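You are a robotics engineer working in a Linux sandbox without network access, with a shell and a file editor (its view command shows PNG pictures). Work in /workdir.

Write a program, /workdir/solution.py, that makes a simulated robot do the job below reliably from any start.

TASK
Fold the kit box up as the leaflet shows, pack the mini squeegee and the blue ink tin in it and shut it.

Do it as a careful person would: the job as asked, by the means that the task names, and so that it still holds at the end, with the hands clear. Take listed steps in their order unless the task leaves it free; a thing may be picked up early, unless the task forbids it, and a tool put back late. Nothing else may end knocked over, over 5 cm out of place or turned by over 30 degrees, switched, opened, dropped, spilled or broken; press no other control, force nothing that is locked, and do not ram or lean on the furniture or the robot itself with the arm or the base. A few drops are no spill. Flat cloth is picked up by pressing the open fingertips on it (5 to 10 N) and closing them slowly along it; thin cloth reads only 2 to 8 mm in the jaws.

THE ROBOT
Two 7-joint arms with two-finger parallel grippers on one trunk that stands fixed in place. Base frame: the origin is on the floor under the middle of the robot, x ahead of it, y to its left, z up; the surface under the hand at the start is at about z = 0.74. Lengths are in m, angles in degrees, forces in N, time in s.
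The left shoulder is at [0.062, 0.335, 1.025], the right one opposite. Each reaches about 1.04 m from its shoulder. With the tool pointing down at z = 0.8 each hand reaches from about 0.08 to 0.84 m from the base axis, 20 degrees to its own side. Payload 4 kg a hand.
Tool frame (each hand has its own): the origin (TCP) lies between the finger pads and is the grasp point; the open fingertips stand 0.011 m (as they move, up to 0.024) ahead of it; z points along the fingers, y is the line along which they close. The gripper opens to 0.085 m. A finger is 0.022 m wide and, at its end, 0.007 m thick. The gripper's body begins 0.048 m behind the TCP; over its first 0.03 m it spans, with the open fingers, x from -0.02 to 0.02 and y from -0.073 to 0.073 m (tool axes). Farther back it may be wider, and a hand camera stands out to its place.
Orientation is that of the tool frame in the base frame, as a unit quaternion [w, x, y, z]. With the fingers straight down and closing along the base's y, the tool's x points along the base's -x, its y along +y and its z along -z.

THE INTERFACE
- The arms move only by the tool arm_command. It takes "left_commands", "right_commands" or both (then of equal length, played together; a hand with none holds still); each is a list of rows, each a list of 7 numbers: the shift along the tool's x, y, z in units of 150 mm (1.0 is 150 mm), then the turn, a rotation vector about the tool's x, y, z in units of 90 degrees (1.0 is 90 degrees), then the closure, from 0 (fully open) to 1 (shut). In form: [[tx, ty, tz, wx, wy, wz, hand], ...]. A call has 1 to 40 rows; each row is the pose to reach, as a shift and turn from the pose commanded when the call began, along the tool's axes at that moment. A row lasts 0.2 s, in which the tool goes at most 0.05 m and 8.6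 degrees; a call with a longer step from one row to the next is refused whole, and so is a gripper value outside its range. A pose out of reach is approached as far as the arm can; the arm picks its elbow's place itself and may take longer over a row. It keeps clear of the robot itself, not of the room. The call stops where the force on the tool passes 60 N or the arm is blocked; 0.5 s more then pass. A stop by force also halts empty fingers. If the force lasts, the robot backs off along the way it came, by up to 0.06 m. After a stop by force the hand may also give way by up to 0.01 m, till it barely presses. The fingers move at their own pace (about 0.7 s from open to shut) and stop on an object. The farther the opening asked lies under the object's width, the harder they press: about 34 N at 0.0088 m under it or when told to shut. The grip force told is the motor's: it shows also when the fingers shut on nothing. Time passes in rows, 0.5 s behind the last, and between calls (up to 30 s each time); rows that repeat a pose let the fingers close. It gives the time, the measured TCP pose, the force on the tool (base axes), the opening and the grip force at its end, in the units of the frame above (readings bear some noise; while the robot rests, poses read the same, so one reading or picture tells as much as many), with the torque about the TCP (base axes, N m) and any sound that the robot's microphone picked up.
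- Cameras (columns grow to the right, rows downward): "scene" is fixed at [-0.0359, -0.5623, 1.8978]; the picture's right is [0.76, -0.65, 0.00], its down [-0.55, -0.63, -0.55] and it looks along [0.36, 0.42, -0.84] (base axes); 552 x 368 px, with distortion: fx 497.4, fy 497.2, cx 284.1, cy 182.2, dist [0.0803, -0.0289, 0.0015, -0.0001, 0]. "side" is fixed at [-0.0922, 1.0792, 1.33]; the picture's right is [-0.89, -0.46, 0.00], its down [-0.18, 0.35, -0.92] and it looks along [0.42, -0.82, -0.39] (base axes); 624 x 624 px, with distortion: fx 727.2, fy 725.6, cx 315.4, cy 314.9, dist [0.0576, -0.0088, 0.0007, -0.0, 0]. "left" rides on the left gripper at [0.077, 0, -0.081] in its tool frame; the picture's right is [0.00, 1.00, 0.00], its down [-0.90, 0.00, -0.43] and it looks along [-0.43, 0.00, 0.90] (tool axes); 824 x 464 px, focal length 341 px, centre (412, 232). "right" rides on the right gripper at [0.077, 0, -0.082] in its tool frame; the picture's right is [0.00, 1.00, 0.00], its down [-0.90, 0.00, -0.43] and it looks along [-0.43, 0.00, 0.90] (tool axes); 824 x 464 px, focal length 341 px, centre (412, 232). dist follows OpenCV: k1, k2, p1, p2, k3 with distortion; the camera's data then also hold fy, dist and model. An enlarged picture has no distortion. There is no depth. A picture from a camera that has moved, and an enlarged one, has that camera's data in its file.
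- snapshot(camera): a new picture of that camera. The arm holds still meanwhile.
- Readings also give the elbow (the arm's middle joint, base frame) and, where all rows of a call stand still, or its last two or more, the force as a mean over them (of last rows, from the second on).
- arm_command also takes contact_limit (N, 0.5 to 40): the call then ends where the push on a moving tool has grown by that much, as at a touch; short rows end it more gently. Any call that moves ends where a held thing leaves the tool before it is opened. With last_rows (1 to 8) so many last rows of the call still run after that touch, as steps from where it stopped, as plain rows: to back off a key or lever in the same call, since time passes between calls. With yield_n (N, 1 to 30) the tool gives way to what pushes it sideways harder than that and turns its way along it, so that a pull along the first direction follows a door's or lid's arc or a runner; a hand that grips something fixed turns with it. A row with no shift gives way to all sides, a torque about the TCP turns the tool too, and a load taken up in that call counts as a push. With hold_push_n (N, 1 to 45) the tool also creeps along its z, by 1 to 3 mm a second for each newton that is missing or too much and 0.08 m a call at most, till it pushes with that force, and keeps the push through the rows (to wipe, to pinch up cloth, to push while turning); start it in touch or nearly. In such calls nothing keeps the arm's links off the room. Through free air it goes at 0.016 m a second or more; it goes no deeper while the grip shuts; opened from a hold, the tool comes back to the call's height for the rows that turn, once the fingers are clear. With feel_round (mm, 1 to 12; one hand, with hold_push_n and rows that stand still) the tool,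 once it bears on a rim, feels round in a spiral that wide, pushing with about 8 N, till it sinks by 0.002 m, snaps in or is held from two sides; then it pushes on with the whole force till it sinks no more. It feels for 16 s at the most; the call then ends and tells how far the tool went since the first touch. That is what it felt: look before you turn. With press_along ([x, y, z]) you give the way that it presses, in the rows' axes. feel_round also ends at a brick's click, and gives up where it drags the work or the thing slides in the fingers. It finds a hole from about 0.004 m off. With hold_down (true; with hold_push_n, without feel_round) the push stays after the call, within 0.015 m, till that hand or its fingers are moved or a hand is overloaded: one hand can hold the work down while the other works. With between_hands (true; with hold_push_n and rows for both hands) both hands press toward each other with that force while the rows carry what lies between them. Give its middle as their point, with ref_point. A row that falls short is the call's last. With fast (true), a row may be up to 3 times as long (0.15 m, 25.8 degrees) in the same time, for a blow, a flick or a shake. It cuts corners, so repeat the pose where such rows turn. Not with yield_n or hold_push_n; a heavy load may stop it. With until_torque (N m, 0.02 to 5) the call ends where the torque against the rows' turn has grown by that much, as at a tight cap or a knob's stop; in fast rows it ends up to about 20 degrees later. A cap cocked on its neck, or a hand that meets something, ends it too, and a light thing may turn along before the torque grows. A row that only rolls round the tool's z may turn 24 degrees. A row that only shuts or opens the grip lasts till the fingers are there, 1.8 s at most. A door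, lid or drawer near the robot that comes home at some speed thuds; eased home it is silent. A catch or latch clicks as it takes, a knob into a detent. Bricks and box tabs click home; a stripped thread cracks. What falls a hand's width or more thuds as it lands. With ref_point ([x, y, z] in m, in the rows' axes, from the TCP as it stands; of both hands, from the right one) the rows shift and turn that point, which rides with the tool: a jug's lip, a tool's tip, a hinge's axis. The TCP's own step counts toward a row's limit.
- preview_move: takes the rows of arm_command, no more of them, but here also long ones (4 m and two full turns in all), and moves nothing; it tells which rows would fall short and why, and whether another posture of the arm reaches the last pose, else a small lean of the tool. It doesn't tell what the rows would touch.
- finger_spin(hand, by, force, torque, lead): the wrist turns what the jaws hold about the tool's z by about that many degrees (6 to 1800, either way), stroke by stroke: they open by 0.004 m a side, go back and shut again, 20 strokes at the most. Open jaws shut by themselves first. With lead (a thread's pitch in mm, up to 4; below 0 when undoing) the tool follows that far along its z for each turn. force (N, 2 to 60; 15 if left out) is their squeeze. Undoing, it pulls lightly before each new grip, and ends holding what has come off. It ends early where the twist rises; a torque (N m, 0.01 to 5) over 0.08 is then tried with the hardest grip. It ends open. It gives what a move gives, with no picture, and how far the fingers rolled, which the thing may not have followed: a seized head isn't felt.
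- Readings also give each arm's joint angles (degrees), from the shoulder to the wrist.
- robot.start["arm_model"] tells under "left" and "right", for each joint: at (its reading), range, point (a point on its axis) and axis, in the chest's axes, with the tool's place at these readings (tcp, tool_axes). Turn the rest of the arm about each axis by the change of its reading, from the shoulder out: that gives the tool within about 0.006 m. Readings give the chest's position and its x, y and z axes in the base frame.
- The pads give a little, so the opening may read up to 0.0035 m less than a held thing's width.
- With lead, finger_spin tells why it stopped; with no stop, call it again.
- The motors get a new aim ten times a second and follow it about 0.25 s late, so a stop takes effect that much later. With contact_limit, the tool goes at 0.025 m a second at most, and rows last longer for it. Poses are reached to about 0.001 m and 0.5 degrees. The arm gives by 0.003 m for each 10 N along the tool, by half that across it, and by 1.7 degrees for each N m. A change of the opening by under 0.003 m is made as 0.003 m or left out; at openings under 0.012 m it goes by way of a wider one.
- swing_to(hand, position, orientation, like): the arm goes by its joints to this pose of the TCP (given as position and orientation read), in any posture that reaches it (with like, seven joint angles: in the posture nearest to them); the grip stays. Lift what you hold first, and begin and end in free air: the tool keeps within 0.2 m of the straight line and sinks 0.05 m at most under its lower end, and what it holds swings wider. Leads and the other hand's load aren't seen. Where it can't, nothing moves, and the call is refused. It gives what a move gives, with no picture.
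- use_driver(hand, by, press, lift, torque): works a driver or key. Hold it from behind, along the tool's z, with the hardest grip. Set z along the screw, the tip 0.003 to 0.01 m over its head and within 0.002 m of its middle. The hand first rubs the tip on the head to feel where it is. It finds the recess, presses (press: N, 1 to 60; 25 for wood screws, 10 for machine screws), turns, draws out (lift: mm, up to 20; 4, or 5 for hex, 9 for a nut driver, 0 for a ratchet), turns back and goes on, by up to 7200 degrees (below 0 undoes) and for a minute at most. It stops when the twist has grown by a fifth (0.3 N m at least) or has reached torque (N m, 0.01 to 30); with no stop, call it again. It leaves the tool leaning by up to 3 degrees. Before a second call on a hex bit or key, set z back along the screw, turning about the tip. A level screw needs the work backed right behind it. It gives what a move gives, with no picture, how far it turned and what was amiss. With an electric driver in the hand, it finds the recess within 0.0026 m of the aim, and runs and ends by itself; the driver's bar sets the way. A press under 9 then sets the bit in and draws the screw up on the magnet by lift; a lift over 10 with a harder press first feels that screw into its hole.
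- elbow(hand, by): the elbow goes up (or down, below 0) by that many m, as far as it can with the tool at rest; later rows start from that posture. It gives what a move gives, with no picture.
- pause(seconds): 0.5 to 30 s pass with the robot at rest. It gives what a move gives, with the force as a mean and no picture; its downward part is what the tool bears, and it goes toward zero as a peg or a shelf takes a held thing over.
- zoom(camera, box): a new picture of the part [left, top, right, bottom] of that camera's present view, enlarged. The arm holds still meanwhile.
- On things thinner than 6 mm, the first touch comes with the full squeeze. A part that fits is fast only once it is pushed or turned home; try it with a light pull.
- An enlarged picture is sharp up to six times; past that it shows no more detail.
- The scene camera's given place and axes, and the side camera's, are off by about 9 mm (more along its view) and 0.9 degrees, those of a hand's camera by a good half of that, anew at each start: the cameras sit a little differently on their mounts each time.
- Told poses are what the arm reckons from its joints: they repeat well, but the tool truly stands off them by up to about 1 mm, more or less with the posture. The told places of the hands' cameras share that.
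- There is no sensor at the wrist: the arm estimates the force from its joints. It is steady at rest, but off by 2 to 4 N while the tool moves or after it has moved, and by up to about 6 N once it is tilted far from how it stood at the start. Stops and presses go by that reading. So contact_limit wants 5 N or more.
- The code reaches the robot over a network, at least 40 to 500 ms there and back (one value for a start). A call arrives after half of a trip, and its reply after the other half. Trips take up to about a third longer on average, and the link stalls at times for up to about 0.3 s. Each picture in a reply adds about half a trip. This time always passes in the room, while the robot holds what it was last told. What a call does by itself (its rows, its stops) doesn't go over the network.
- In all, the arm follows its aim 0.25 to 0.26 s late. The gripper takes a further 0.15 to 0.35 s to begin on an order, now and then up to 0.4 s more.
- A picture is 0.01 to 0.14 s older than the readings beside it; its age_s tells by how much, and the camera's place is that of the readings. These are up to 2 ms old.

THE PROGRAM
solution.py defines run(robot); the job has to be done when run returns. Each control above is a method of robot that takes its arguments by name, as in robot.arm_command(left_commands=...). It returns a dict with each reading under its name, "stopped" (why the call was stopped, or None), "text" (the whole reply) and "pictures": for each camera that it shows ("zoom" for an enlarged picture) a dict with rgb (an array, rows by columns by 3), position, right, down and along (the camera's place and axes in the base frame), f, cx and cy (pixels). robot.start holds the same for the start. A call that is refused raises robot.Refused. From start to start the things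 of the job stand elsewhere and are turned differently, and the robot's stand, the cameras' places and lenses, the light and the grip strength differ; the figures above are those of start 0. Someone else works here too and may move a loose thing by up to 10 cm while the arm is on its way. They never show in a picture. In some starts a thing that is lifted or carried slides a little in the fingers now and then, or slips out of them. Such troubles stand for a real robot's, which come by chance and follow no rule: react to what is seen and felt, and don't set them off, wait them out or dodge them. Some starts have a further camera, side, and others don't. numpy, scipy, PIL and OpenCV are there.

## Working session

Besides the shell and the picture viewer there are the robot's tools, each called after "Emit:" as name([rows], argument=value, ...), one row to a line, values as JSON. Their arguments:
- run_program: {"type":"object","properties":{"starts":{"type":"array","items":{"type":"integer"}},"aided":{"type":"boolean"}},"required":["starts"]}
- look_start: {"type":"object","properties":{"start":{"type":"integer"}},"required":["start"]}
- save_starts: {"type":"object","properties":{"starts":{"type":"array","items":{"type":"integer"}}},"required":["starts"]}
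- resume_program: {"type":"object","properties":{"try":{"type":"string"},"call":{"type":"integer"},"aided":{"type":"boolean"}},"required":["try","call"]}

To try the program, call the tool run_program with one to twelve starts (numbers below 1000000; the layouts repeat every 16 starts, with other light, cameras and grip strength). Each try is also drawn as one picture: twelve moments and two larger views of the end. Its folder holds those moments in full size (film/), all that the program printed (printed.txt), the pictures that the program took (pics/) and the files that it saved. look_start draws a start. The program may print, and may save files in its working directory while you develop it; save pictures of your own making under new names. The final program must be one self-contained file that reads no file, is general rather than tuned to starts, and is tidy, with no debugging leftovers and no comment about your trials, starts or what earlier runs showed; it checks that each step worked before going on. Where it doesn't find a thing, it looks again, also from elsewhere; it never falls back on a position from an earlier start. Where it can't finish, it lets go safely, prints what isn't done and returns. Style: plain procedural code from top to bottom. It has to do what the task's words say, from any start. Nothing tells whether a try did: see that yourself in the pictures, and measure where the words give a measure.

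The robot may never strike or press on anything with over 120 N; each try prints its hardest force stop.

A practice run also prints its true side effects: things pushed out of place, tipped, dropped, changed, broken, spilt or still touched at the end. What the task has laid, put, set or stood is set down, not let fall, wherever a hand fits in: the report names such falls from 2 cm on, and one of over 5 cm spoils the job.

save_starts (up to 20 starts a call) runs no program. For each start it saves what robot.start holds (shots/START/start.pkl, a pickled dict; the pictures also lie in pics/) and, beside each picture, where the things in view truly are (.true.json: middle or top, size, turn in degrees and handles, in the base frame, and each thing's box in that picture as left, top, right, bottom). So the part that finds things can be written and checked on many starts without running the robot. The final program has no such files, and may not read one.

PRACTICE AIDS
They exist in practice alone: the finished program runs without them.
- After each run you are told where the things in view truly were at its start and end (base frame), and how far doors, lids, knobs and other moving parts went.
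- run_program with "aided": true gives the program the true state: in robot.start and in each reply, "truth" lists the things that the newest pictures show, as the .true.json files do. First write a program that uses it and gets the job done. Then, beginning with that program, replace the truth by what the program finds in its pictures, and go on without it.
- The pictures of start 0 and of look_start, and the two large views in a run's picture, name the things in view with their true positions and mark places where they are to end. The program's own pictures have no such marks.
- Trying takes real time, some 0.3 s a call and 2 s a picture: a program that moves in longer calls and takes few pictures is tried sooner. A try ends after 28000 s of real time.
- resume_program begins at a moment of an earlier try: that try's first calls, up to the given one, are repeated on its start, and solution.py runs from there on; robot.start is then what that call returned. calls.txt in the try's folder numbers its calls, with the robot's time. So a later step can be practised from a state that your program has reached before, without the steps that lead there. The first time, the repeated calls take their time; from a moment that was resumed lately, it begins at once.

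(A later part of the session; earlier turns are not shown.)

Emit:
run_program(starts=[0,4,6,11,17], aided=true)

```text
start 0: the program ran to its end; ended at 15 s after 10 calls; force stops 0; side effects: none; picture: runs/028_start0/film.png
truly, at the start (base frame, m): kit box middle [0.533, 0.029, 0.741], turned 16.0 degrees; mini squeegee middle [0.346, -0.211, 0.748], turned 32.0 degrees; kit box inside top [0.533, 0.031, 0.743], turned 16.0 degrees; blue ink tin middle [0.478, -0.256, 0.748], turned 96.0 degrees; kit box left back ear middle [0.395, 0.092, 0.741], turned to 0.0 degrees (shut 90.0, open 0.0); kit box back wall middle [0.505, 0.126, 0.741], turned to -0.0 degrees (shut 90.0, open 0.0); kit box left front ear middle [0.449, -0.096, 0.741], turned to -0.0 degrees (shut 90.0, open 0.0); kit box left side middle [0.422, -0.002, 0.741], turned to -0.0 degrees (shut 90.0, open 0.0); kit box inner wall middle [0.578, -0.129, 0.741], turned to -0.0 degrees (shut 90.0, open 0.0); kit box left lid wing middle [0.379, 0.193, 0.741], turned to 0.0 degrees (shut 90.0, open 0.0); kit box lid middle [0.479, 0.218, 0.741], turned to 0.0 degrees (shut 90.0, open 0.0); kit box wall top middle [0.569, -0.099, 0.741], turned to -0.0 degrees (shut 90.0, open 0.0); kit box front wall middle [0.561, -0.068, 0.741], turned to -0.0 degrees (shut 90.0, open 0.0); kit box right back ear middle [0.617, 0.155, 0.741], turned to 0.0 degrees (shut 90.0, open 0.0); kit box right side middle [0.644, 0.061, 0.741], turned to -0.0 degrees (shut 90.0, open 0.0); kit box right lid wing middle [0.578, 0.25, 0.741], turned to 0.0 degrees (shut 90.0, open 0.0)
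truly, at the end (base frame, m): kit box middle [0.533, 0.029, 0.741], turned 16.0 degrees; mini squeegee middle [0.346, -0.211, 0.748], turned 32.0 degrees; kit box inside top [0.533, 0.031, 0.743], turned 16.0 degrees; blue ink tin middle [0.478, -0.256, 0.748], turned 96.0 degrees; kit box front wall middle [0.561, -0.068, 0.741], turned to -0.0 degrees (shut 90.0, open 0.0); kit box lid middle [0.479, 0.218, 0.741], turned to 0.0 degrees (shut 90.0, open 0.0); kit box wall top middle [0.569, -0.099, 0.741], turned to -0.0 degrees (shut 90.0, open 0.0); kit box right lid wing middle [0.578, 0.25, 0.741], turned to 0.0 degrees (shut 90.0, open 0.0); kit box left front ear middle [0.449, -0.096, 0.741], turned to -0.0 degrees (shut 90.0, open 0.0); kit box inner wall middle [0.578, -0.129, 0.741], turned to -0.0 degrees (shut 90.0, open 0.0); kit box lid flap middle [0.454, 0.306, 0.741], turned to -0.0 degrees (shut 90.0, open 0.0); kit box left side middle [0.422, -0.002, 0.741], turned to -0.0 degrees (shut 90.0, open 0.0); kit box back wall middle [0.505, 0.126, 0.741], turned to -0.0 degrees (shut 90.0, open 0.0); kit box right back ear middle [0.617, 0.155, 0.741], turned to 0.0 degrees (shut 90.0, open 0.0); kit box left lid wing middle [0.379, 0.193, 0.741], turned to 0.0 degrees (shut 90.0, open 0.0); kit box right front ear middle [0.671, -0.033, 0.741], turned to -0.0 degrees (shut 90.0, open 0.0)
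truly, parts that move: kit box left back ear turns from 90 (shut) to 0 (open) degrees: 0 at the start, 0 to 0 on the way, 0 at the end; kit box back wall turns from 90 (shut) to 0 (open) degrees: -0 at the start, -0 to -0 on the way, -0 at the end; kit box left front ear turns from 90 (shut) to 0 (open) degrees: -0 at the start, -0 to -0 on the way, -0 at the end; kit box left side turns from 90 (shut) to 0 (open) degrees: -0 at the start, -0 to -0 on the way, -0 at the end; kit box inner wall turns from 90 (shut) to 0 (open) degrees: -0 at the start, -0 to -0 on the way, -0 at the end; kit box left lid wing turns from 90 (shut) to 0 (open) degrees: 0 at the start, 0 to 0 on the way, 0 at the end; kit box lid turns from 90 (shut) to 0 (open) degrees: 0 at the start, 0 to 0 on the way, 0 at the end; kit box wall top turns from 90 (shut) to 0 (open) degrees: -0 at the start, -0 to -0 on the way, -0 at the end
   start t=0  [533.   29.5] 15.9 tilt 0

start 4: the program ran to its end; ended at 10 s after 10 calls; force stops 0; side effects: none; picture: runs/028_start4/film.png
truly, at the start (base frame, m): kit box middle [0.39, 0.287, 0.741], turned 28.0 degrees; mini squeegee middle [0.497, 0.011, 0.748], turned 145.0 degrees; kit box inside top [0.389, 0.288, 0.743], turned 28.0 degrees; blue ink tin middle [0.28, -0.041, 0.748], turned 1.0 degrees; kit box right back ear middle [0.447, 0.427, 0.741], turned to 0.0 degrees (shut 90.0, open 0.0); kit box right lid wing middle [0.388, 0.512, 0.741], turned to 0.0 degrees (shut 90.0, open 0.0); kit box right side middle [0.492, 0.341, 0.741], turned to -0.0 degrees (shut 90.0, open 0.0); kit box back wall middle [0.343, 0.376, 0.741], turned to -0.0 degrees (shut 90.0, open 0.0); kit box lid middle [0.298, 0.46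, 0.741], turned to -0.0 degrees (shut 90.0, open 0.0); kit box lid flap middle [0.256, 0.54, 0.741], turned to 0.0 degrees (shut 90.0, open 0.0); kit box right front ear middle [0.538, 0.255, 0.741], turned to -0.0 degrees (shut 90.0, open 0.0); lid middle [0.83, -0.3, 0.821], turned -85.0 degrees; kit box left lid wing middle [0.205, 0.414, 0.741], turned to 0.0 degrees (shut 90.0, open 0.0); kit box left back ear middle [0.243, 0.319, 0.741], turned to 0.0 degrees (shut 90.0, open 0.0); kit box front wall middle [0.437, 0.198, 0.741], turned to -0.0 degrees (shut 90.0, open 0.0); box leaflet middle [0.786, 0.313, 0.873], turned -84.0 degrees
truly, at the end (base frame, m): kit box middle [0.39, 0.287, 0.741], turned 28.0 degrees; mini squeegee middle [0.497, 0.011, 0.748], turned 145.0 degrees; kit box inside top [0.389, 0.288, 0.743], turned 28.0 degrees; blue ink tin middle [0.28, -0.041, 0.748], turned 1.0 degrees; kit box back wall middle [0.343, 0.376, 0.741], turned to -0.0 degrees (shut 90.0, open 0.0); kit box lid middle [0.298, 0.46, 0.741], turned to -0.0 degrees (shut 90.0, open 0.0); kit box left back ear middle [0.243, 0.319, 0.741], turned to 0.0 degrees (shut 90.0, open 0.0); kit box left lid wing middle [0.205, 0.414, 0.741], turned to 0.0 degrees (shut 90.0, open 0.0); kit box right back ear middle [0.447, 0.427, 0.741], turned to 0.0 degrees (shut 90.0, open 0.0); kit box left side middle [0.288, 0.233, 0.741], turned to -0.0 degrees (shut 90.0, open 0.0); kit box left front ear middle [0.334, 0.146, 0.741], turned to -0.0 degrees (shut 90.0, open 0.0); kit box right lid wing middle [0.388, 0.512, 0.741], turned to 0.0 degrees (shut 90.0, open 0.0); kit box lid flap middle [0.256, 0.54, 0.741], turned to 0.0 degrees (shut 90.0, open 0.0); kit box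 right side middle [0.492, 0.341, 0.741], turned to -0.0 degrees (shut 90.0, open 0.0); kit box inner wall middle [0.468, 0.141, 0.741], turned to -0.0 degrees (shut 90.0, open 0.0); kit box front wall middle [0.437, 0.198, 0.741], turned to -0.0 degrees (shut 90.0, open 0.0)
truly, parts that move: kit box right back ear turns from 90 (shut) to 0 (open) degrees: 0 at the start, 0 to 0 on the way, 0 at the end; kit box right lid wing turns from 90 (shut) to 0 (open) degrees: 0 at the start, 0 to 0 on the way, 0 at the end; kit box right side turns from 90 (shut) to 0 (open) degrees: -0 at the start, -0 to -0 on the way, -0 at the end; kit box back wall turns from 90 (shut) to 0 (open) degrees: -0 at the start, -0 to -0 on the way, -0 at the end; kit box lid turns from 90 (shut) to 0 (open) degrees: -0 at the start, -0 to -0 on the way, -0 at the end; kit box lid flap turns from 90 (shut) to 0 (open) degrees: 0 at the start, 0 to 0 on the way, 0 at the end; kit box right front ear turns from 90 (shut) to 0 (open) degrees: -0 at the start, -0 to -0 on the way, -0 at the end; kit box left lid wing turns from 90 (shut) to 0 (open) degrees: 0 at the start, 0 to 0 on the way, 0 at the end
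   start t=0  [390.4 286.7] 27.9 tilt 0
   >> 8.0 ['left hand out of reach, approached as far as the arm can: row 11 (row 11: the arm would meet the other arm; short by 0.01 m and 7.0 degrees)', 'right hand out of reach, approached as far as the arm can: row 11 (row 11: the arm would meet the other arm; short by 0.006 m and 3.0 degrees)']
   >> 9.7 ['left hand out of reach, approached as far as the arm can: row 2 (row 2: the arm would meet the other arm; short by 0.004 m and 5.0 degrees)', 'right hand out of reach, approached as far as the arm can: row 2 (row 2: the arm would meet the other arm; short by 0.005 m and 4.0 degrees)']

start 6: the program ran to its end; ended at 8 s after 10 calls; force stops 0; side effects: none; picture: runs/028_start6/film.png
truly, at the start (base frame, m): kit box middle [0.435, 0.26, 0.741], turned 140.0 degrees; mini squeegee middle [0.245, -0.172, 0.748], turned -110.0 degrees; kit box inside top [0.434, 0.259, 0.743], turned 140.0 degrees; blue ink tin middle [0.381, -0.071, 0.748], turned 98.0 degrees; kit box inner wall middle [0.541, 0.387, 0.741], turned to -0.0 degrees (shut 90.0, open 0.0); kit box right front ear middle [0.409, 0.409, 0.741], turned to -0.0 degrees (shut 90.0, open 0.0); kit box wall top middle [0.521, 0.362, 0.741], turned to -0.0 degrees (shut 90.0, open 0.0); kit box front wall middle [0.5, 0.338, 0.741], turned to -0.0 degrees (shut 90.0, open 0.0); kit box right side middle [0.346, 0.335, 0.741], turned to -0.0 degrees (shut 90.0, open 0.0); kit box left lid wing middle [0.386, 0.041, 0.741], turned to 0.0 degrees (shut 90.0, open 0.0); kit box left front ear middle [0.586, 0.261, 0.741], turned to -0.0 degrees (shut 90.0, open 0.0); kit box left back ear middle [0.46, 0.111, 0.741], turned to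 0.0 degrees (shut 90.0, open 0.0); kit box left side middle [0.523, 0.186, 0.741], turned to -0.0 degrees (shut 90.0, open 0.0); kit box right back ear middle [0.284, 0.26, 0.741], turned to 0.0 degrees (shut 90.0, open 0.0); box leaflet middle [0.744, 0.209, 0.873], turned -90.0 degrees; kit box back wall middle [0.37, 0.183, 0.741], turned to -0.0 degrees (shut 90.0, open 0.0)
truly, at the end (base frame, m): kit box middle [0.435, 0.26, 0.741], turned 140.0 degrees; mini squeegee middle [0.245, -0.172, 0.748], turned -110.0 degrees; kit box inside top [0.434, 0.259, 0.743], turned 140.0 degrees; blue ink tin middle [0.381, -0.071, 0.748], turned 98.0 degrees; kit box right side middle [0.346, 0.335, 0.741], turned to -0.0 degrees (shut 90.0, open 0.0); kit box right back ear middle [0.284, 0.26, 0.741], turned to 0.0 degrees (shut 90.0, open 0.0); kit box left lid wing middle [0.386, 0.041, 0.741], turned to 0.0 degrees (shut 90.0, open 0.0); kit box lid flap middle [0.25, 0.041, 0.741], turned to -0.0 degrees (shut 90.0, open 0.0); kit box right front ear middle [0.409, 0.409, 0.741], turned to -0.0 degrees (shut 90.0, open 0.0); kit box back wall middle [0.37, 0.183, 0.741], turned to -0.0 degrees (shut 90.0, open 0.0); kit box lid middle [0.308, 0.11, 0.741], turned to 0.0 degrees (shut 90.0, open 0.0); kit box front wall middle [0.5, 0.338, 0.741], turned to -0.0 degrees (shut 90.0, open 0.0); kit box right lid wing middle [0.227, 0.175, 0.741], turned to 0.0 degrees (shut 90.0, open 0.0); kit box wall top middle [0.521, 0.362, 0.741], turned to -0.0 degrees (shut 90.0, open 0.0); kit box left back ear middle [0.46, 0.111, 0.741], turned to 0.0 degrees (shut 90.0, open 0.0); kit box inner wall middle [0.541, 0.387, 0.741], turned to -0.0 degrees (shut 90.0, open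 0.0)
truly, parts that move: kit box inner wall turns from 90 (shut) to 0 (open) degrees: -0 at the start, -0 to -0 on the way, -0 at the end; kit box right front ear turns from 90 (shut) to 0 (open) degrees: -0 at the start, -0 to -0 on the way, -0 at the end; kit box wall top turns from 90 (shut) to 0 (open) degrees: -0 at the start, -0 to -0 on the way, -0 at the end; kit box front wall turns from 90 (shut) to 0 (open) degrees: -0 at the start, -0 to -0 on the way, -0 at the end; kit box right side turns from 90 (shut) to 0 (open) degrees: -0 at the start, -0 to -0 on the way, -0 at the end; kit box left lid wing turns from 90 (shut) to 0 (open) degrees: 0 at the start, 0 to 0 on the way, 0 at the end; kit box left front ear turns from 90 (shut) to 0 (open) degrees: -0 at the start, -0 to -0 on the way, -0 at the end; kit box left back ear turns from 90 (shut) to 0 (open) degrees: 0 at the start, 0 to 0 on the way, 0 at the end
   start t=0  [435.  260.4] 139.9 tilt 0
   >> 6.3 ['left hand out of reach, approached as far as the arm can: row 11 (row 11: the arm would meet the other arm; short by 0.004 m and 4.0 degrees)']
   >> 7.7 ['left hand out of reach, approached as far as the arm can: row 2 (row 2: the arm would meet the other arm; short by 0.006 m and 8.0 degrees)']

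start 11: the program ran to its end; ended at 14 s after 10 calls; force stops 0; side effects: none; picture: runs/028_start11/film.png
truly, at the start (base frame, m): kit box middle [0.436, 0.177, 0.741], turned -21.0 degrees; mini squeegee middle [0.441, -0.22, 0.748], turned 0.0 degrees; kit box inside top [0.437, 0.179, 0.743], turned -21.0 degrees; blue ink tin middle [0.613, -0.02, 0.748], turned -80.0 degrees; kit box right back ear middle [0.579, 0.227, 0.741], turned to 0.0 degrees (shut 90.0, open 0.0); kit box right lid wing middle [0.605, 0.327, 0.741], turned to 0.0 degrees (shut 90.0, open 0.0); kit box back wall middle [0.472, 0.271, 0.741], turned to -0.0 degrees (shut 90.0, open 0.0); kit box lid middle [0.507, 0.361, 0.741], turned to 0.0 degrees (shut 90.0, open 0.0); kit box right side middle [0.545, 0.136, 0.741], turned to -0.0 degrees (shut 90.0, open 0.0); kit box lid flap middle [0.539, 0.445, 0.741], turned to -0.0 degrees (shut 90.0, open 0.0); kit box left lid wing middle [0.411, 0.401, 0.741], turned to 0.0 degrees (shut 90.0, open 0.0); box leaflet middle [0.834, 0.316, 0.873], turned -86.0 degrees; kit box left back ear middle [0.363, 0.31, 0.741], turned to 0.0 degrees (shut 90.0, open 0.0); kit box right front ear middle [0.51, 0.045, 0.741], turned to -0.0 degrees (shut 90.0, open 0.0); kit box left side middle [0.328, 0.219, 0.741], turned to -0.0 degrees (shut 90.0, open 0.0); kit box front wall middle [0.4, 0.083, 0.741], turned to -0.0 degrees (shut 90.0, open 0.0)
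truly, at the end (base frame, m): kit box middle [0.436, 0.177, 0.741], turned -21.0 degrees; mini squeegee middle [0.441, -0.22, 0.748], turned 0.0 degrees; kit box inside top [0.437, 0.179, 0.743], turned -21.0 degrees; blue ink tin middle [0.613, -0.02, 0.748], turned -80.0 degrees; kit box left lid wing middle [0.411, 0.401, 0.741], turned to 0.0 degrees (shut 90.0, open 0.0); kit box right front ear middle [0.51, 0.045, 0.741], turned to -0.0 degrees (shut 90.0, open 0.0); kit box front wall middle [0.4, 0.083, 0.741], turned to -0.0 degrees (shut 90.0, open 0.0); kit box lid middle [0.507, 0.361, 0.741], turned to 0.0 degrees (shut 90.0, open 0.0); kit box wall top middle [0.389, 0.053, 0.741], turned to -0.0 degrees (shut 90.0, open 0.0); kit box inner wall middle [0.378, 0.023, 0.741], turned to -0.0 degrees (shut 90.0, open 0.0); kit box lid flap middle [0.539, 0.445, 0.741], turned to -0.0 degrees (shut 90.0, open 0.0); kit box right side middle [0.545, 0.136, 0.741], turned to -0.0 degrees (shut 90.0, open 0.0); kit box back wall middle [0.472, 0.271, 0.741], turned to -0.0 degrees (shut 90.0, open 0.0); kit box left back ear middle [0.363, 0.31, 0.741], turned to 0.0 degrees (shut 90.0, open 0.0); kit box right lid wing middle [0.605, 0.327, 0.741], turned to 0.0 degrees (shut 90.0, open 0.0); kit box left front ear middle [0.294, 0.127, 0.741], turned to -0.0 degrees (shut 90.0, open 0.0)
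truly, parts that move: kit box right back ear turns from 90 (shut) to 0 (open) degrees: 0 at the start, 0 to 0 on the way, 0 at the end; kit box right lid wing turns from 90 (shut) to 0 (open) degrees: 0 at the start, 0 to 0 on the way, 0 at the end; kit box back wall turns from 90 (shut) to 0 (open) degrees: -0 at the start, -0 to -0 on the way, -0 at the end; kit box lid turns from 90 (shut) to 0 (open) degrees: 0 at the start, 0 to 0 on the way, 0 at the end; kit box right side turns from 90 (shut) to 0 (open) degrees: -0 at the start, -0 to -0 on the way, -0 at the end; kit box lid flap turns from 90 (shut) to 0 (open) degrees: -0 at the start, -0 to -0 on the way, -0 at the end; kit box left lid wing turns from 90 (shut) to 0 (open) degrees: 0 at the start, 0 to 0 on the way, 0 at the end; kit box left back ear turns from 90 (shut) to 0 (open) degrees: 0 at the start, 0 to 0 on the way, 0 at the end
   start t=0  [436.4 177.1] -20.9 tilt 0

start 17: the program ran to its end; ended at 14 s after 10 calls; force stops 0; side effects: none; picture: runs/028_start17/film.png
truly, at the start (base frame, m): kit box middle [0.473, 0.141, 0.741], turned -177.0 degrees; mini squeegee middle [0.422, -0.268, 0.748], turned -22.0 degrees; kit box inside top [0.473, 0.14, 0.743], turned -177.0 degrees; blue ink tin middle [0.354, -0.185, 0.748], turned 89.0 degrees; kit box front wall middle [0.468, 0.242, 0.741], turned to -0.0 degrees (shut 90.0, open 0.0); kit box left side middle [0.588, 0.147, 0.741], turned to -0.0 degrees (shut 90.0, open 0.0); kit box left front ear middle [0.584, 0.244, 0.741], turned to -0.0 degrees (shut 90.0, open 0.0); kit box wall top middle [0.467, 0.274, 0.741], turned to -0.0 degrees (shut 90.0, open 0.0); kit box inner wall middle [0.465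, 0.306, 0.741], turned to -0.0 degrees (shut 90.0, open 0.0); kit box lid flap middle [0.486, -0.145, 0.741], turned to -0.0 degrees (shut 90.0, open 0.0); kit box back wall middle [0.477, 0.041, 0.741], turned to -0.0 degrees (shut 90.0, open 0.0); box leaflet middle [0.727, 0.074, 0.873], turned -89.0 degrees; kit box left back ear middle [0.593, 0.049, 0.741], turned to 0.0 degrees (shut 90.0, open 0.0); kit box right side middle [0.357, 0.136, 0.741], turned to -0.0 degrees (shut 90.0, open 0.0); kit box right front ear middle [0.353, 0.234, 0.741], turned to -0.0 degrees (shut 90.0, open 0.0); kit box lid middle [0.482, -0.055, 0.741], turned to 0.0 degrees (shut 90.0, open 0.0)
truly, at the end (base frame, m): kit box middle [0.473, 0.141, 0.741], turned -177.0 degrees; mini squeegee middle [0.422, -0.268, 0.748], turned -22.0 degrees; kit box inside top [0.473, 0.14, 0.743], turned -177.0 degrees; blue ink tin middle [0.354, -0.185, 0.748], turned 89.0 degrees; kit box front wall middle [0.468, 0.242, 0.741], turned to -0.0 degrees (shut 90.0, open 0.0); kit box wall top middle [0.467, 0.274, 0.741], turned to -0.0 degrees (shut 90.0, open 0.0); kit box lid middle [0.482, -0.055, 0.741], turned to 0.0 degrees (shut 90.0, open 0.0); kit box inner wall middle [0.465, 0.306, 0.741], turned to -0.0 degrees (shut 90.0, open 0.0); kit box lid flap middle [0.486, -0.145, 0.741], turned to -0.0 degrees (shut 90.0, open 0.0); kit box right lid wing middle [0.378, -0.063, 0.741], turned to 0.0 degrees (shut 90.0, open 0.0); kit box left front ear middle [0.584, 0.244, 0.741], turned to -0.0 degrees (shut 90.0, open 0.0); kit box left lid wing middle [0.585, -0.053, 0.741], turned to 0.0 degrees (shut 90.0, open 0.0); kit box right front ear middle [0.353, 0.234, 0.741],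 turned to -0.0 degrees (shut 90.0, open 0.0); kit box back wall middle [0.477, 0.041, 0.741], turned to -0.0 degrees (shut 90.0, open 0.0); kit box left side middle [0.588, 0.147, 0.741], turned to -0.0 degrees (shut 90.0, open 0.0); kit box right side middle [0.357, 0.136, 0.741], turned to -0.0 degrees (shut 90.0, open 0.0)
truly, parts that move: kit box front wall turns from 90 (shut) to 0 (open) degrees: -0 at the start, -0 to -0 on the way, -0 at the end; kit box left side turns from 90 (shut) to 0 (open) degrees: -0 at the start, -0 to -0 on the way, -0 at the end; kit box left front ear turns from 90 (shut) to 0 (open) degrees: -0 at the start, -0 to -0 on the way, -0 at the end; kit box wall top turns from 90 (shut) to 0 (open) degrees: -0 at the start, -0 to -0 on the way, -0 at the end; kit box inner wall turns from 90 (shut) to 0 (open) degrees: -0 at the start, -0 to -0 on the way, -0 at the end; kit box lid flap turns from 90 (shut) to 0 (open) degrees: -0 at the start, -0 to -0 on the way, -0 at the end; kit box back wall turns from 90 (shut) to 0 (open) degrees: -0 at the start, -0 to -0 on the way, -0 at the end; kit box left back ear turns from 90 (shut) to 0 (open) degrees: 0 at the start, 0 to 0 on the way, 0 at the end
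   start t=0  [472.8 141.3] -177.4 tilt 0
```

```bash
cd /workdir && ls && cat lib.py
```

```text
e1.py
e2.py
fake.py
lib.py
lib_v1.py
mont.py
ortho.py
pics
runs
shots
solution.py
start0
steps.py
steps_v1.py
tmp
import numpy as np, cv2, pickle
from scipy.spatial.transform import Rotation as Rot
S={}
np.set_printoptions(suppress=True,precision=1,linewidth=200)
LOG=open('log.txt','w')
def unit(v):
    v=np.array(v,float); return v/np.linalg.norm(v)
def cs(a): return np.cos(np.radians(a))
def sn(a): return np.sin(np.radians(a))
def R_of(q): return Rot.from_quat([q[1],q[2],q[3],q[0]]).as_matrix()
def rot(axis,deg): return Rot.from_rotvec(unit(axis)*np.radians(deg)).as_matrix()
def begin(robot):
    S['ang']={}; S['robot']=robot; S['r']=robot.start; S['cmd']={}; S['grip']={}; S['held']={h for h in ('left','right') if robot.start[h+'_contact_force'][2]>10}
    for h in ('left','right'):
        sync(h); g=float(np.clip(1-robot.start[h+'_gripper_width']/0.085,0,1))
        S['grip'][h]=1.0 if g>0.95 else 0.0 if g<0.03 else g
def meas(h): return np.array(S['r'][h+'_position'])*1000,R_of(S['r'][h+'_orientation'])
def sync(h): S['cmd'][h]=meas(h)
def frame(z,x):
    z=unit(z); x=unit(np.array(x,float)-z*np.dot(x,z)); return np.c_[x,np.cross(z,x),z]
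def dense(start,way,step,turn):
    out=[];p0,R0=start
    for p,R,g in way:
        w=Rot.from_matrix(R0.T@R).as_rotvec()
        n=max(1,int(np.ceil(max(np.linalg.norm(p-p0)/step,np.degrees(np.linalg.norm(w))/turn))))
        out+=[(p0+(p-p0)*k/n,R0@Rot.from_rotvec(w*k/n).as_matrix(),g) for k in range(1,n+1)]
        p0,R0=p,R
    return out
def rows_of(h,path):
    p0,R0=S['cmd'][h]
    return [[float(x) for x in (*(R0.T@(p-p0)/150),*(Rot.from_matrix(R0.T@R).as_rotvec()/(np.pi/2)),g)] for p,R,g in path]
def move(ways,step=40,turn=8,soft=False,**kw):
    paths={h:dense(S['cmd'][h],w,step,turn) for h,w in ways.items()}
    n=max(len(p) for p in paths.values())
    for h in paths: paths[h]+=[paths[h][-1]]*(n-len(paths[h]))
    for i in range(0,n,40):
        S['r']=r=S['robot'].arm_command(**{h+'_commands':rows_of(h,p[i:i+40]) for h,p in paths.items()},**kw)
        ex=extra(r)
        if ex: print('   >>',r['t'],ex)
        for h,p in paths.items():
            q=p[i:i+40][-1]; S['cmd'][h]=q[:2]; S['grip'][h]=q[2]
            err=np.linalg.norm(meas(h)[0]-q[0])
            print(r['t'],h,inbox(meas(h)[0]) if 'B' in S else '',round(err,1),Fb(h) if 'B' in S else '',r[h+'_gripper_width'],np.array(r[h+'_joint angles']),r['stopped'],file=LOG,flush=True)
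            if r['stopped'] or any('reach' in e or 'short' in e for e in ex) or 'hold_push_n' in kw: sync(h)
            elif err>5 and not soft: print('   !! off',r['t'],h,round(err,1),Fb(h))
        if r['stopped']: return r['stopped']
def extra(r): return [l[:200] for l in r['text'].split('\n') if not l.startswith(('t:','left_','right_','chest','left joints allow','right joints allow','stopped in row','stops so far'))]
def setbox(c,yaw):
    S['c']=np.array([c[0],c[1],740.]); S['B']=rot([0,0,1],yaw)
    S['F'],S['K']=('right','left') if cs(yaw)>0 else ('left','right')
def P(u,v,w): return S['c']+S['B']@np.array([u,v,w])
def Dn(u,v,w): return S['B']@np.array([u,v,w],float)
def inbox(p): return S['B'].T@(p-S['c'])
def tipz(w): return 23.5-56.8+np.sqrt(57**2-(w/2-5)**2)
def aim(az,lu=0,lv=0):
    z=-unit([np.tan(np.radians(lu)),np.tan(np.radians(lv)),1])
    return S['B']@frame(z,[cs(az),sn(az),0])
def pose(p,R,w=0,y=0,x=0,up=0):
    return (P(*p)-R@np.array([x,y,tipz(w)-up]),R,float(np.clip(1-w/85,0,1)))
def where(h,w=0,y=0,x=0):
    p,R=meas(h); return inbox(p+R@np.array([x,y,tipz(w)]))
def Fb(h): return S['B'].T@np.array(S['r'][h+'_contact_force'])
DOWN=np.diag([1.,-1,-1])
def split(h,R):
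    ax=np.cross([0,0,-1.],R[:,2]); n=np.linalg.norm(ax)
    sw=ax/n*np.arctan2(n,-R[2,2]) if n>1e-9 else np.zeros(3)
    x=Rot.from_rotvec(-sw).apply(R[:,0]); a=np.degrees(np.arctan2(x[1],x[0]))
    lo=135 if h=='left' else -135
    return sw,(a-lo)%360+lo
def travel_way(h,goal,top=130):
    p0,R0=S['cmd'][h]; p1,R1,g=goal
    z=740+top+24
    a=np.r_[p0[:2],max(z,p0[2])]; b=np.r_[p1[:2],max(z,p1[2])]
    (s0,a0),(s1,a1)=split(h,R0),split(h,R1)
    n=int(np.ceil(max(np.linalg.norm(b-a)/40,(abs(a1-a0)+np.degrees(np.linalg.norm(s1-s0)))/8,3)))
    way=[(a,R0,S['grip'][h])]
    for k in np.arange(1,n+1)/n:
        way.append((a+(b-a)*k,Rot.from_rotvec(s0+(s1-s0)*k).as_matrix()@rot([0,0,1],a0+(a1-a0)*k)@DOWN,g))
    return way+[goal]
def let_go(h):
    p,R=S['cmd'][h]
    for _ in range(2):
        if not move({h:[(S['cmd'][h][0]+[0,0,30],R,S['grip'][h])]},soft=True): break
    sync(h); S['held'].discard(h)
def travel(goals,top=130):
    for h in goals:
        if h in S['held']: let_go(h)
        elif np.linalg.norm(meas(h)[0]-S['cmd'][h][0])>2.5: sync(h)
    for _ in range(3):
        stop=move({h:travel_way(h,g,top) for h,g in goals.items()})
        if not stop or 'left the tool' not in stop: return stop
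def hold(h,u,v,R,w,F=40,z=3,top=130):
    travel({h:pose((u,v,z+18),R,w)},top)
    move({h:[pose((u,v,z-6),R,w)]},step=3,contact_limit=6)
    p,R=S['cmd'][h]
    move({h:[(p,R,S['grip'][h])]*5},hold_push_n=F,hold_down=True,press_along=[float(x) for x in R.T@np.array([0,0,-1.])])
    S['held'].add(h); print('hold',h,where(h,w),Fb(h))
def wait(t): S['r']=S['robot'].pause(seconds=t)
def park(h,top=130):
    s=-1 if h==S['F'] else 1
    return pose((0,s*230+(40 if s>0 else 0),220),aim(-s*90,0,s*20),85)
PIV={'':(0,0),' left side':(-86.4,0),' right side':(86.4,0),' front wall':(0,-71.6),' back wall':(0,71.6)}
def look(tag,*cams,quiet=False):
    t={}
    for cam in cams:
        r=S['robot'].snapshot(camera=cam); x=r['truth']
        t.update({y['name']:y for y in (x['things'] if isinstance(x,dict) else x)})
    A=[];Q=[]
    piv=dict(PIV)
    if abs(t.get('kit box back wall',{}).get('now',9))<2:
        piv[' lid']=(0,129.6)
        if abs(t.get('kit box lid',{}).get('now',9))<2: piv[' lid flap']=(0,262.6); piv[' left lid wing']=(-82,196.3); piv[' right lid wing']=(82,196.3)
    for n,q in piv.items():
        if 'kit box'+n in t: A.append(np.array(t['kit box'+n]['pivot' if n else 'centre'][:2])*1000); Q.append(q)
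    if len(A)>=3:
        A=np.array(A);Q=np.array(Q,float);a=A-A.mean(0);q=Q-Q.mean(0)
        yaw=np.degrees(np.arctan2((q[:,0]*a[:,1]-q[:,1]*a[:,0]).sum(),(q*a).sum()))
        setbox(A.mean(0)-rot([0,0,1],yaw)[:2,:2]@Q.mean(0),yaw)
    S['truth']=t
    if not quiet: print('  ',tag,'t=%.0f'%S['r']['t'],' '.join('%s=%.0f'%(''.join(w[0] for w in n[8:].split()) if n[8:] not in('lid',) else 'lid',x['now']) for n,x in sorted(t.items()) if 'now' in x and abs(x['now']-S['ang'].get(n,0))>1.5 and not S['ang'].update({n:x['now']})),S['c'][:2],round(np.degrees(np.arctan2(S['B'][1,0],S['B'][0,0])),1),'tilt',t.get('kit box',{}).get('tilt'))
def project(cam,p):
    d=np.atleast_2d(p)-cam['position']; x=d@cam['right']/(d@cam['along']); y=d@cam['down']/(d@cam['along'])
    return np.c_[cam['cx']+cam['f']*x,cam['cy']+cam['f']*y]
def closeup(cam,at,half=30):
    p,R=meas(cam)
    c=dict(position=p+R@np.array([77,0,-81]),right=R@[0,1,0],down=R@[-0.9023,0,-0.431],along=R@[-0.431,0,0.9023],f=341,cx=412,cy=232)
    x,y=project(c,P(*at))[0]; h=min(400,half*341/((P(*at)-c['position'])@c['along']))
    x=np.clip(x,h,824-h); y=np.clip(y,h*0.563,464-h*0.563)
    r=S['robot'].zoom(camera=cam,box=[int(x-h),int(y-h*0.563),int(x+h),int(y+h*0.563)])
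    if 'truth' in r: return {x['name'][8:]:x['now'] for x in r['truth'] if abs(x.get('now',0))>0.5}
```

```bash
cd /workdir && cat steps.py && echo ------- && cat e1.py && echo ------ && cat e2.py
```

```text
def other(h): return 'left' if h=='right' else 'right'
def lift_edge(h,hinge,out,length,R,w,upto=70,top=130,first=24):
    hinge=np.array(hinge,float); out=np.array(out,float)
    y=np.sign(R[:,1]@Dn(*out,0))*w/2
    f=lambda d,z: pose((*(hinge+out*d),z),R,w,y)
    d_of=lambda: (where(h,w,y)[:2]-hinge)@out
    travel({h:f(length+5,14)},top)
    move({h:[f(length+5,-6)]},step=2,contact_limit=6)
    z=where(h,w,y)[2]-0.3; F0=Fb(h)[:2]@out
    move({h:[f(length+3,z),f(length-6.5,z)]},step=4,soft=True)
    e=d_of()-length; push=Fb(h)[:2]@out
    lag=np.clip((6.5+e)*9/max(push,1),6,11)
    print('   touch z %.1f edge %.1f lag %.1f'%(z,e,lag),Fb(h))
    move({h:[f(e+(length-lag)*cs(a),z+length*sn(a)) for a in np.linspace(0,first,7)]},step=7,soft=True)
    print('   stage1 edge %.1f'%(d_of()-length*cs(first)),Fb(h))
    e=np.clip(d_of()-length*cs(first),e-1.5,e)
    move({h:[f(length+3,z+length*sn(first-4)),f(length+5,z+1),f(e+length-5,z+1)]+[f(e+(length-np.interp(a,[10,40],[5,3]))*cs(a),z+length*sn(a)-5) for a in range(10,upto+1,5)]},step=7,soft=True)
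    print('   up',where(h,w,y),Fb(h))
    return f
def raise_flap(h,hinge,out,length,R,w,final,dwell,r=44,top=130,slack=1):
    f=lift_edge(h,hinge,out,length,R,w,70,top)
    y=np.sign(R[:,1]@Dn(*out,0))*w/2
    at=lambda b: f(r*cs(b)+1.5*sn(b),1.5+r*sn(b)-1.5*cs(b))
    def angle():
        p=where(h,w,y); d=(p[:2]-hinge)@np.array(out)
        return np.degrees(np.arctan2(p[2]-1.5,d)+np.arcsin(1.5/np.hypot(d,p[2]-1.5)))
    b=final+4
    move({h:[at(b) for b in np.linspace(90,b,int((b-90)/8)+2)]},step=7,soft=True)
    for _ in range(3):
        print('   cmd %.0f got %.1f'%(b,angle()),Fb(h))
        if angle()>final-slack or Fb(h)[2]>22: break
        b+=min(10,1.8*(final-angle()))
        move({h:[at(b)]},step=3,soft=True)
    wait(dwell); look('held',other(h))
    move({h:[f(r*cs(b)+1.5*sn(b),4+(r+4)*sn(b)-1.5*cs(b)) for b in np.linspace(final,80,6)]+[f(35,55),f(35,90)]},step=15)
def sides(W):
    H=other(W); t=1 if W==S['K'] else -1
    for s in (-1,1):
        hold(H,-s*22,-t*48,aim(t*90,0,-t*40),42)
        look('',H,'scene')
        raise_flap(W,(s*86.4,t*30),(s,0),58.3,aim(t*90,s*4,0),70,151,14,slack=9)
        look('side',H,'scene')
        if s<0: travel({W:pose((0,t*170,130),aim(t*90,0,0),70)})
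def ear(h,s,t,final=150,z=10,r=48):
    def f(a,z,gap=0):
        n=np.array([s*cs(a),t*sn(a)]); e=np.array([-s*sn(a),t*cs(a)])
        half=max(abs(n[0])*12.5+abs(n[1])*7.5,abs(n[0])*6.5+abs(n[1])*11)
        return pose((*(np.array([s*87,t*68.3])+e*r+n*(half+1.5+gap)),z),aim(t*90,s*12*np.clip(1.5*cs(a),-1,1),t*10),0)
    travel({h:f(-40,z+8,8)},100)
    move({h:[f(a,z) for a in np.linspace(-40,30,8)]},step=10); look('mid',other(h),'scene')
    move({h:[f(a,z) for a in np.linspace(40,final,12)]},step=10)
    wait(10); look('held',other(h),'scene')
    move({h:[f(a,z) for a in np.linspace(final,70,8)]+[f(70,100)]},step=15)
def ears(W):
    t=1 if W==S['K'] else -1
    for s in (1,-1):
        ear(W,s,t); look('ear',other(W),'scene')

def chain(t1,t3,r,off=0):
    t2=(t1+t3)/2
    d=58.3*cs(t1)+6.7*cs(t2)+r*cs(t3)+off*sn(t3); w=1.5+58.3*sn(t1)+6.7*sn(t2)+r*sn(t3)-off*cs(t3)
    return np.array([0,-71.6-d,w])
def hold_between(h):
    t=1 if h==S['K'] else -1
    hold(h,0,t*35,aim(0 if S['B'][0,0]>0 else 180,0,t*35),0,35)
def front_up():
    F,K=S['F'],S['K']; az=0 if S['B'][0,0]>0 else 180
    R=aim(az,0,-4)
    f=lift_edge(F,(0,-133.3),(0,-1),59.5,R,70,70,first=36)
    move({F:[f(10,48),f(3,42)]},step=7)
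    look('inner',K)
    g=lambda t1,t3,w: pose(chain(t1,t3,36),aim(az,0,t3-90),w)
    move({F:[pose(chain(0,90,36,1.5),aim(az,0,0),70,np.sign(R[:,1]@Dn(0,-1,0))*35)]})
    for w in (55,40,25,12):
        move({F:[pose(chain(0,90,36,1.5),aim(az,0,0),w,np.sign(R[:,1]@Dn(0,-1,0))*w/2)]*2})
    move({F:[g(0,90,0)]*5})
    print('   grip',S['r'][F+'_gripper_width'],Fb(F))
    move({F:[g(t,90,0) for t in range(5,91,5)]},step=10)
    print('   up',Fb(F)); wait(5)
    look('front',K,'scene')
    move({F:[g(t,90,0) for t in range(85,59,-5)]},step=10)
    p,R,_=g(60,90,0)
    move({F:[(p,R,0.3)]})
    move({F:[(p+[0,0,45],R,0.3)]})
    look('free',K,'scene')
def roll_over():
    F,K=S['F'],S['K']; az=0 if S['B'][0,0]>0 else 180
    sy=np.sign(aim(az)[:,1]@Dn(0,1,0))
    A=lambda p,tilt,w,dy=0: pose(p,aim(az,0,-tilt),w,sy*(w/2+dy))
    travel({F:A((0,-150,95),30,85,6.5)},130)
    move({F:[A(chain(t1,t3,30,1.5),30,85,np.interp(t3,[140,170],[6.5,0])) for t1,t3 in ((50,75),(62,95),(72,115),(80,135),(85,155),(88,170),(89,180))]},step=7)
    print('   over',Fb(F)); look('over',K,'scene')
    def pinch(t3,tilt,extra=0):
        p=chain(90,t3,30,1.5); p[1]=-64.9+30*sn(t3-90)-1.5*cs(t3-90); p[2]=59.8+30*cs(t3-90)+1.5*sn(t3-90)
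        return A(p,tilt,(p[1]+73.1)/cs(tilt)+extra)
    move({F:[pinch(180,30,e) for e in (35,30,25,20,15,10,5,0,0,0)]},step=7)
    print('   pinch',Fb(F),S['r'][F+'_gripper_width']); look('pinch',K,'scene')
    for seq in (((190,29),(200,27),(210,25),(220,22),(230,19),(240,15)),((248,11),(255,6),(262,3)),((270,0),)):
        move({F:[pinch(t3,tilt) for t3,tilt in seq for _ in (0,1)]},step=4,turn=3)
        print('   roll',Fb(F),S['r'][F+'_gripper_width'],S['r'][F+'_gripper_force']); look('roll',K,'scene')
    p,R,g=pinch(270,0)
    move({F:[(p,R,1)]*4})
    print('   squeeze',Fb(F),S['r'][F+'_gripper_width'],S['r'][F+'_gripper_force']); look('squeeze',K,'scene')
    move({F:[(p,R,0.5)]})
    move({F:[(p+[0,0,70],R,0.5)]})
    look('open',K,'scene','side')
def wings(final=165):
    F,K=S['F'],S['K']
    for s in (-1,1):
        hold(F,-s*22,158,aim(-90,0,-28),42)
        look('',F,K,'scene')
        raise_flap(K,(s*82,222),(s,0),49,aim(90,s*4,0),70,final,10,r=38,slack=4)
        look('wing',F,K,'scene')
        travel({K:pose((0,300,130),aim(90,0,0),70)})
def lid_flap():
    F,K=S['F'],S['K']; az=0 if S['B'][0,0]>0 else 180
    hold(F,0,30,aim(-90,0,-15),42)
    look('',F,K,'scene')
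    f=lift_edge(K,(0,262.6),(0,1),49.4,aim(az,0,4),70,70)
    move({K:[f(8,40),f(-2,38),f(-8,38)]},step=7,soft=True); wait(3); look('held',F)
    move({K:[f(1,40),f(20,40),f(45,40),f(45,80)]},step=15)
    look('flap',F,K,'scene')
def lid_point(b,l,s,off=1.5,u=0):
    a=b+l
    return np.array([u,71.6+58*cs(b)+s*cs(a)+off*sn(a),1.5+58*sn(b)+s*sn(a)-off*cs(a)])
def flap_point(b,l,f,r):
    a=b+l+f
    return lid_point(b,l,133,0)+[0,r*cs(a)+1.5*sn(a),r*sn(a)-1.5*cs(a)]
def hold_front(F=35):
    h=S['F']; az=180 if S['B'][0,0]>0 else 0; u=55*cs(az)
    R=aim(az,0,-72); y=-np.sign(R[:,1]@Dn(0,1,1))*6.5
    travel({h:pose((u,-70,80),R,0,y)})
    move({h:[pose((u,-70,54),R,0,y)]},step=3,contact_limit=6)
    p,R=S['cmd'][h]
    move({h:[(p,R,1)]*5},hold_push_n=F,hold_down=True,press_along=[float(x) for x in R.T@np.array([0,0,-1.])])
    S['held'].add(h); print('hold',h,where(h,0,y),Fb(h))
def shut_lid():
    F,K=S['F'],S['K']; az=0 if S['B'][0,0]>0 else 180
    sy=np.sign(aim(az)[:,1]@Dn(0,1,0))
    A=lambda p,lean=4,w=85,dy=0,up=0: pose(p,aim(az,0,lean),w,sy*(w/2+dy),0,up)
    travel({K:A((0,312,24))})
    move({K:[A((0,262.6+50*cs(a),50*sn(a)-15)) for a in (45,55,65,75,85)]+[A((0,266,30)),A((0,266,8))]},step=7,soft=True)
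    move({K:[A((0,266,-6))]},step=2,contact_limit=8)
    z=where(K,85,sy*42.5)[2]-0.3; look('down',F,'scene')
    move({K:[A((0,266,z)),A((0,257,z))]},step=4,soft=True)
    e=where(K,85,sy*42.5)[1]-264.1; print('   z %.1f edge %.1f'%(z,e),Fb(K))
    move({K:[A((0,129.6+e+128.5*cs(a),z+134.5*sn(a))) for a in np.linspace(0,24,9)]},step=8,soft=True)
    look('stage1',F,'scene'); print(Fb(K))
    move({K:[A(lid_point(b,l,133-lag),lean,up=m) for b,l,lag,lean,m in ((1,25,5,18,2),(2,26,5,32,3),(4,27,5,46,6),(5,27,4,58,10))]},step=6,turn=6,soft=True)
    look('lean',F,'scene'); print(Fb(K))
    s0=93
    move({K:[A(lid_point(b,l,s),60) for b,l,s in ((7,27,118),(12,27,105),(18,27,s0))]},step=6,turn=6,soft=True)
    look('under',F,'scene'); print(Fb(K))
    move({K:[A(lid_point(b,l,s0),lean) for b,l,lean in ((25,27,60),(35,29,58),(45,31,54),(60,37,50),(72,43,47),(82,49,45),(88,54,45),(90,57,45))]},step=8,soft=True)
    look('up',F,'scene'); print(Fb(K))
    w=62
    move({K:[A(lid_point(90,57,s0),45,x) for x in (80,74,68,w,w)]},step=8,soft=True)
    move({K:[A(lid_point(90,57,s0),16,w)]},soft=True)
    look('over',F,'scene'); print(Fb(K))
    def tuck(b,l,f,r=28):
        depth=r*sn(f)-1.5*cs(f)+1.5
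        return pose(flap_point(b,l,f,r),aim(az,0,180-b-l-np.degrees(np.arcsin(depth/w))),w,-sy*w/2)
    for seq in (((90,57,55),(88,59,70),(86,61,85)),((84,63,100),(84,63,118)),((85,69,120),(86,76,120)),((86,80,118),)):
        move({K:[tuck(*x) for x in seq]},step=5,turn=4,soft=True)
        look('tuck',F,'scene'); print(Fb(K))
    p=where(K,w,sy*w/2); s1=(p-lid_point(88,78,0))@unit(lid_point(88,78,1)-lid_point(88,78,0)); print('s1',s1)
    lean=180-166-np.degrees(np.arcsin(27/w))
    move({K:[A(lid_point(88,78,s1),lean+5,w+5),A(lid_point(88,78,s1),lean+12,w+10),A(lid_point(88,78,s1),25,w+10)]},step=5,turn=5,soft=True)
    look('loose',F,'scene'); print(Fb(K))
    move({K:[A(lid_point(90,l,s1-6.5),20,w+10,6.5) for l in (78,82,86,90,94)]},step=3,soft=True)
    wait(12); look('press',F,'scene'); print(Fb(K))
    move({K:[A(lid_point(90,90,s1-6.5)+[0,0,10],20,w+10,6.5)]},step=3,soft=True); look('eased',F,'scene')
    move({K:[A((0,100,200),20,w+10,6.5)]},step=20)
    let_go(F); travel({F:pose((0,-170,170),aim(180-az,0,-30),85)})
    wait(20)
    look('free',F,'scene','side')
-------
def run(robot):
    begin(robot)
    look('start','left','right','scene')
    shut_lid()
------
def run(robot):
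    begin(robot)
    look('start','scene')
    mid=P(0,58,0); out=[]
    def at(x,y,h,az): return (np.array([x,y,740.+h+10]),rot([0,0,1],az)@DOWN,0.0)
    for L,R in ((at(280,300,320,180),at(280,-150,320,180)),(at(mid[0],mid[1]+150,200,0),at(mid[0],mid[1]-150,200,0)),(at(mid[0],mid[1]+170,130,90),at(mid[0],mid[1]-170,130,-90))):
        travel({'left':L,'right':R})
        for h in ('left','right'):
            r=robot.snapshot(camera=h); out.append((h,r['pictures'][h],r['truth']))
    pickle.dump((out,S['c'],S['B'],S['truth']),open('views.pkl','wb'))
```

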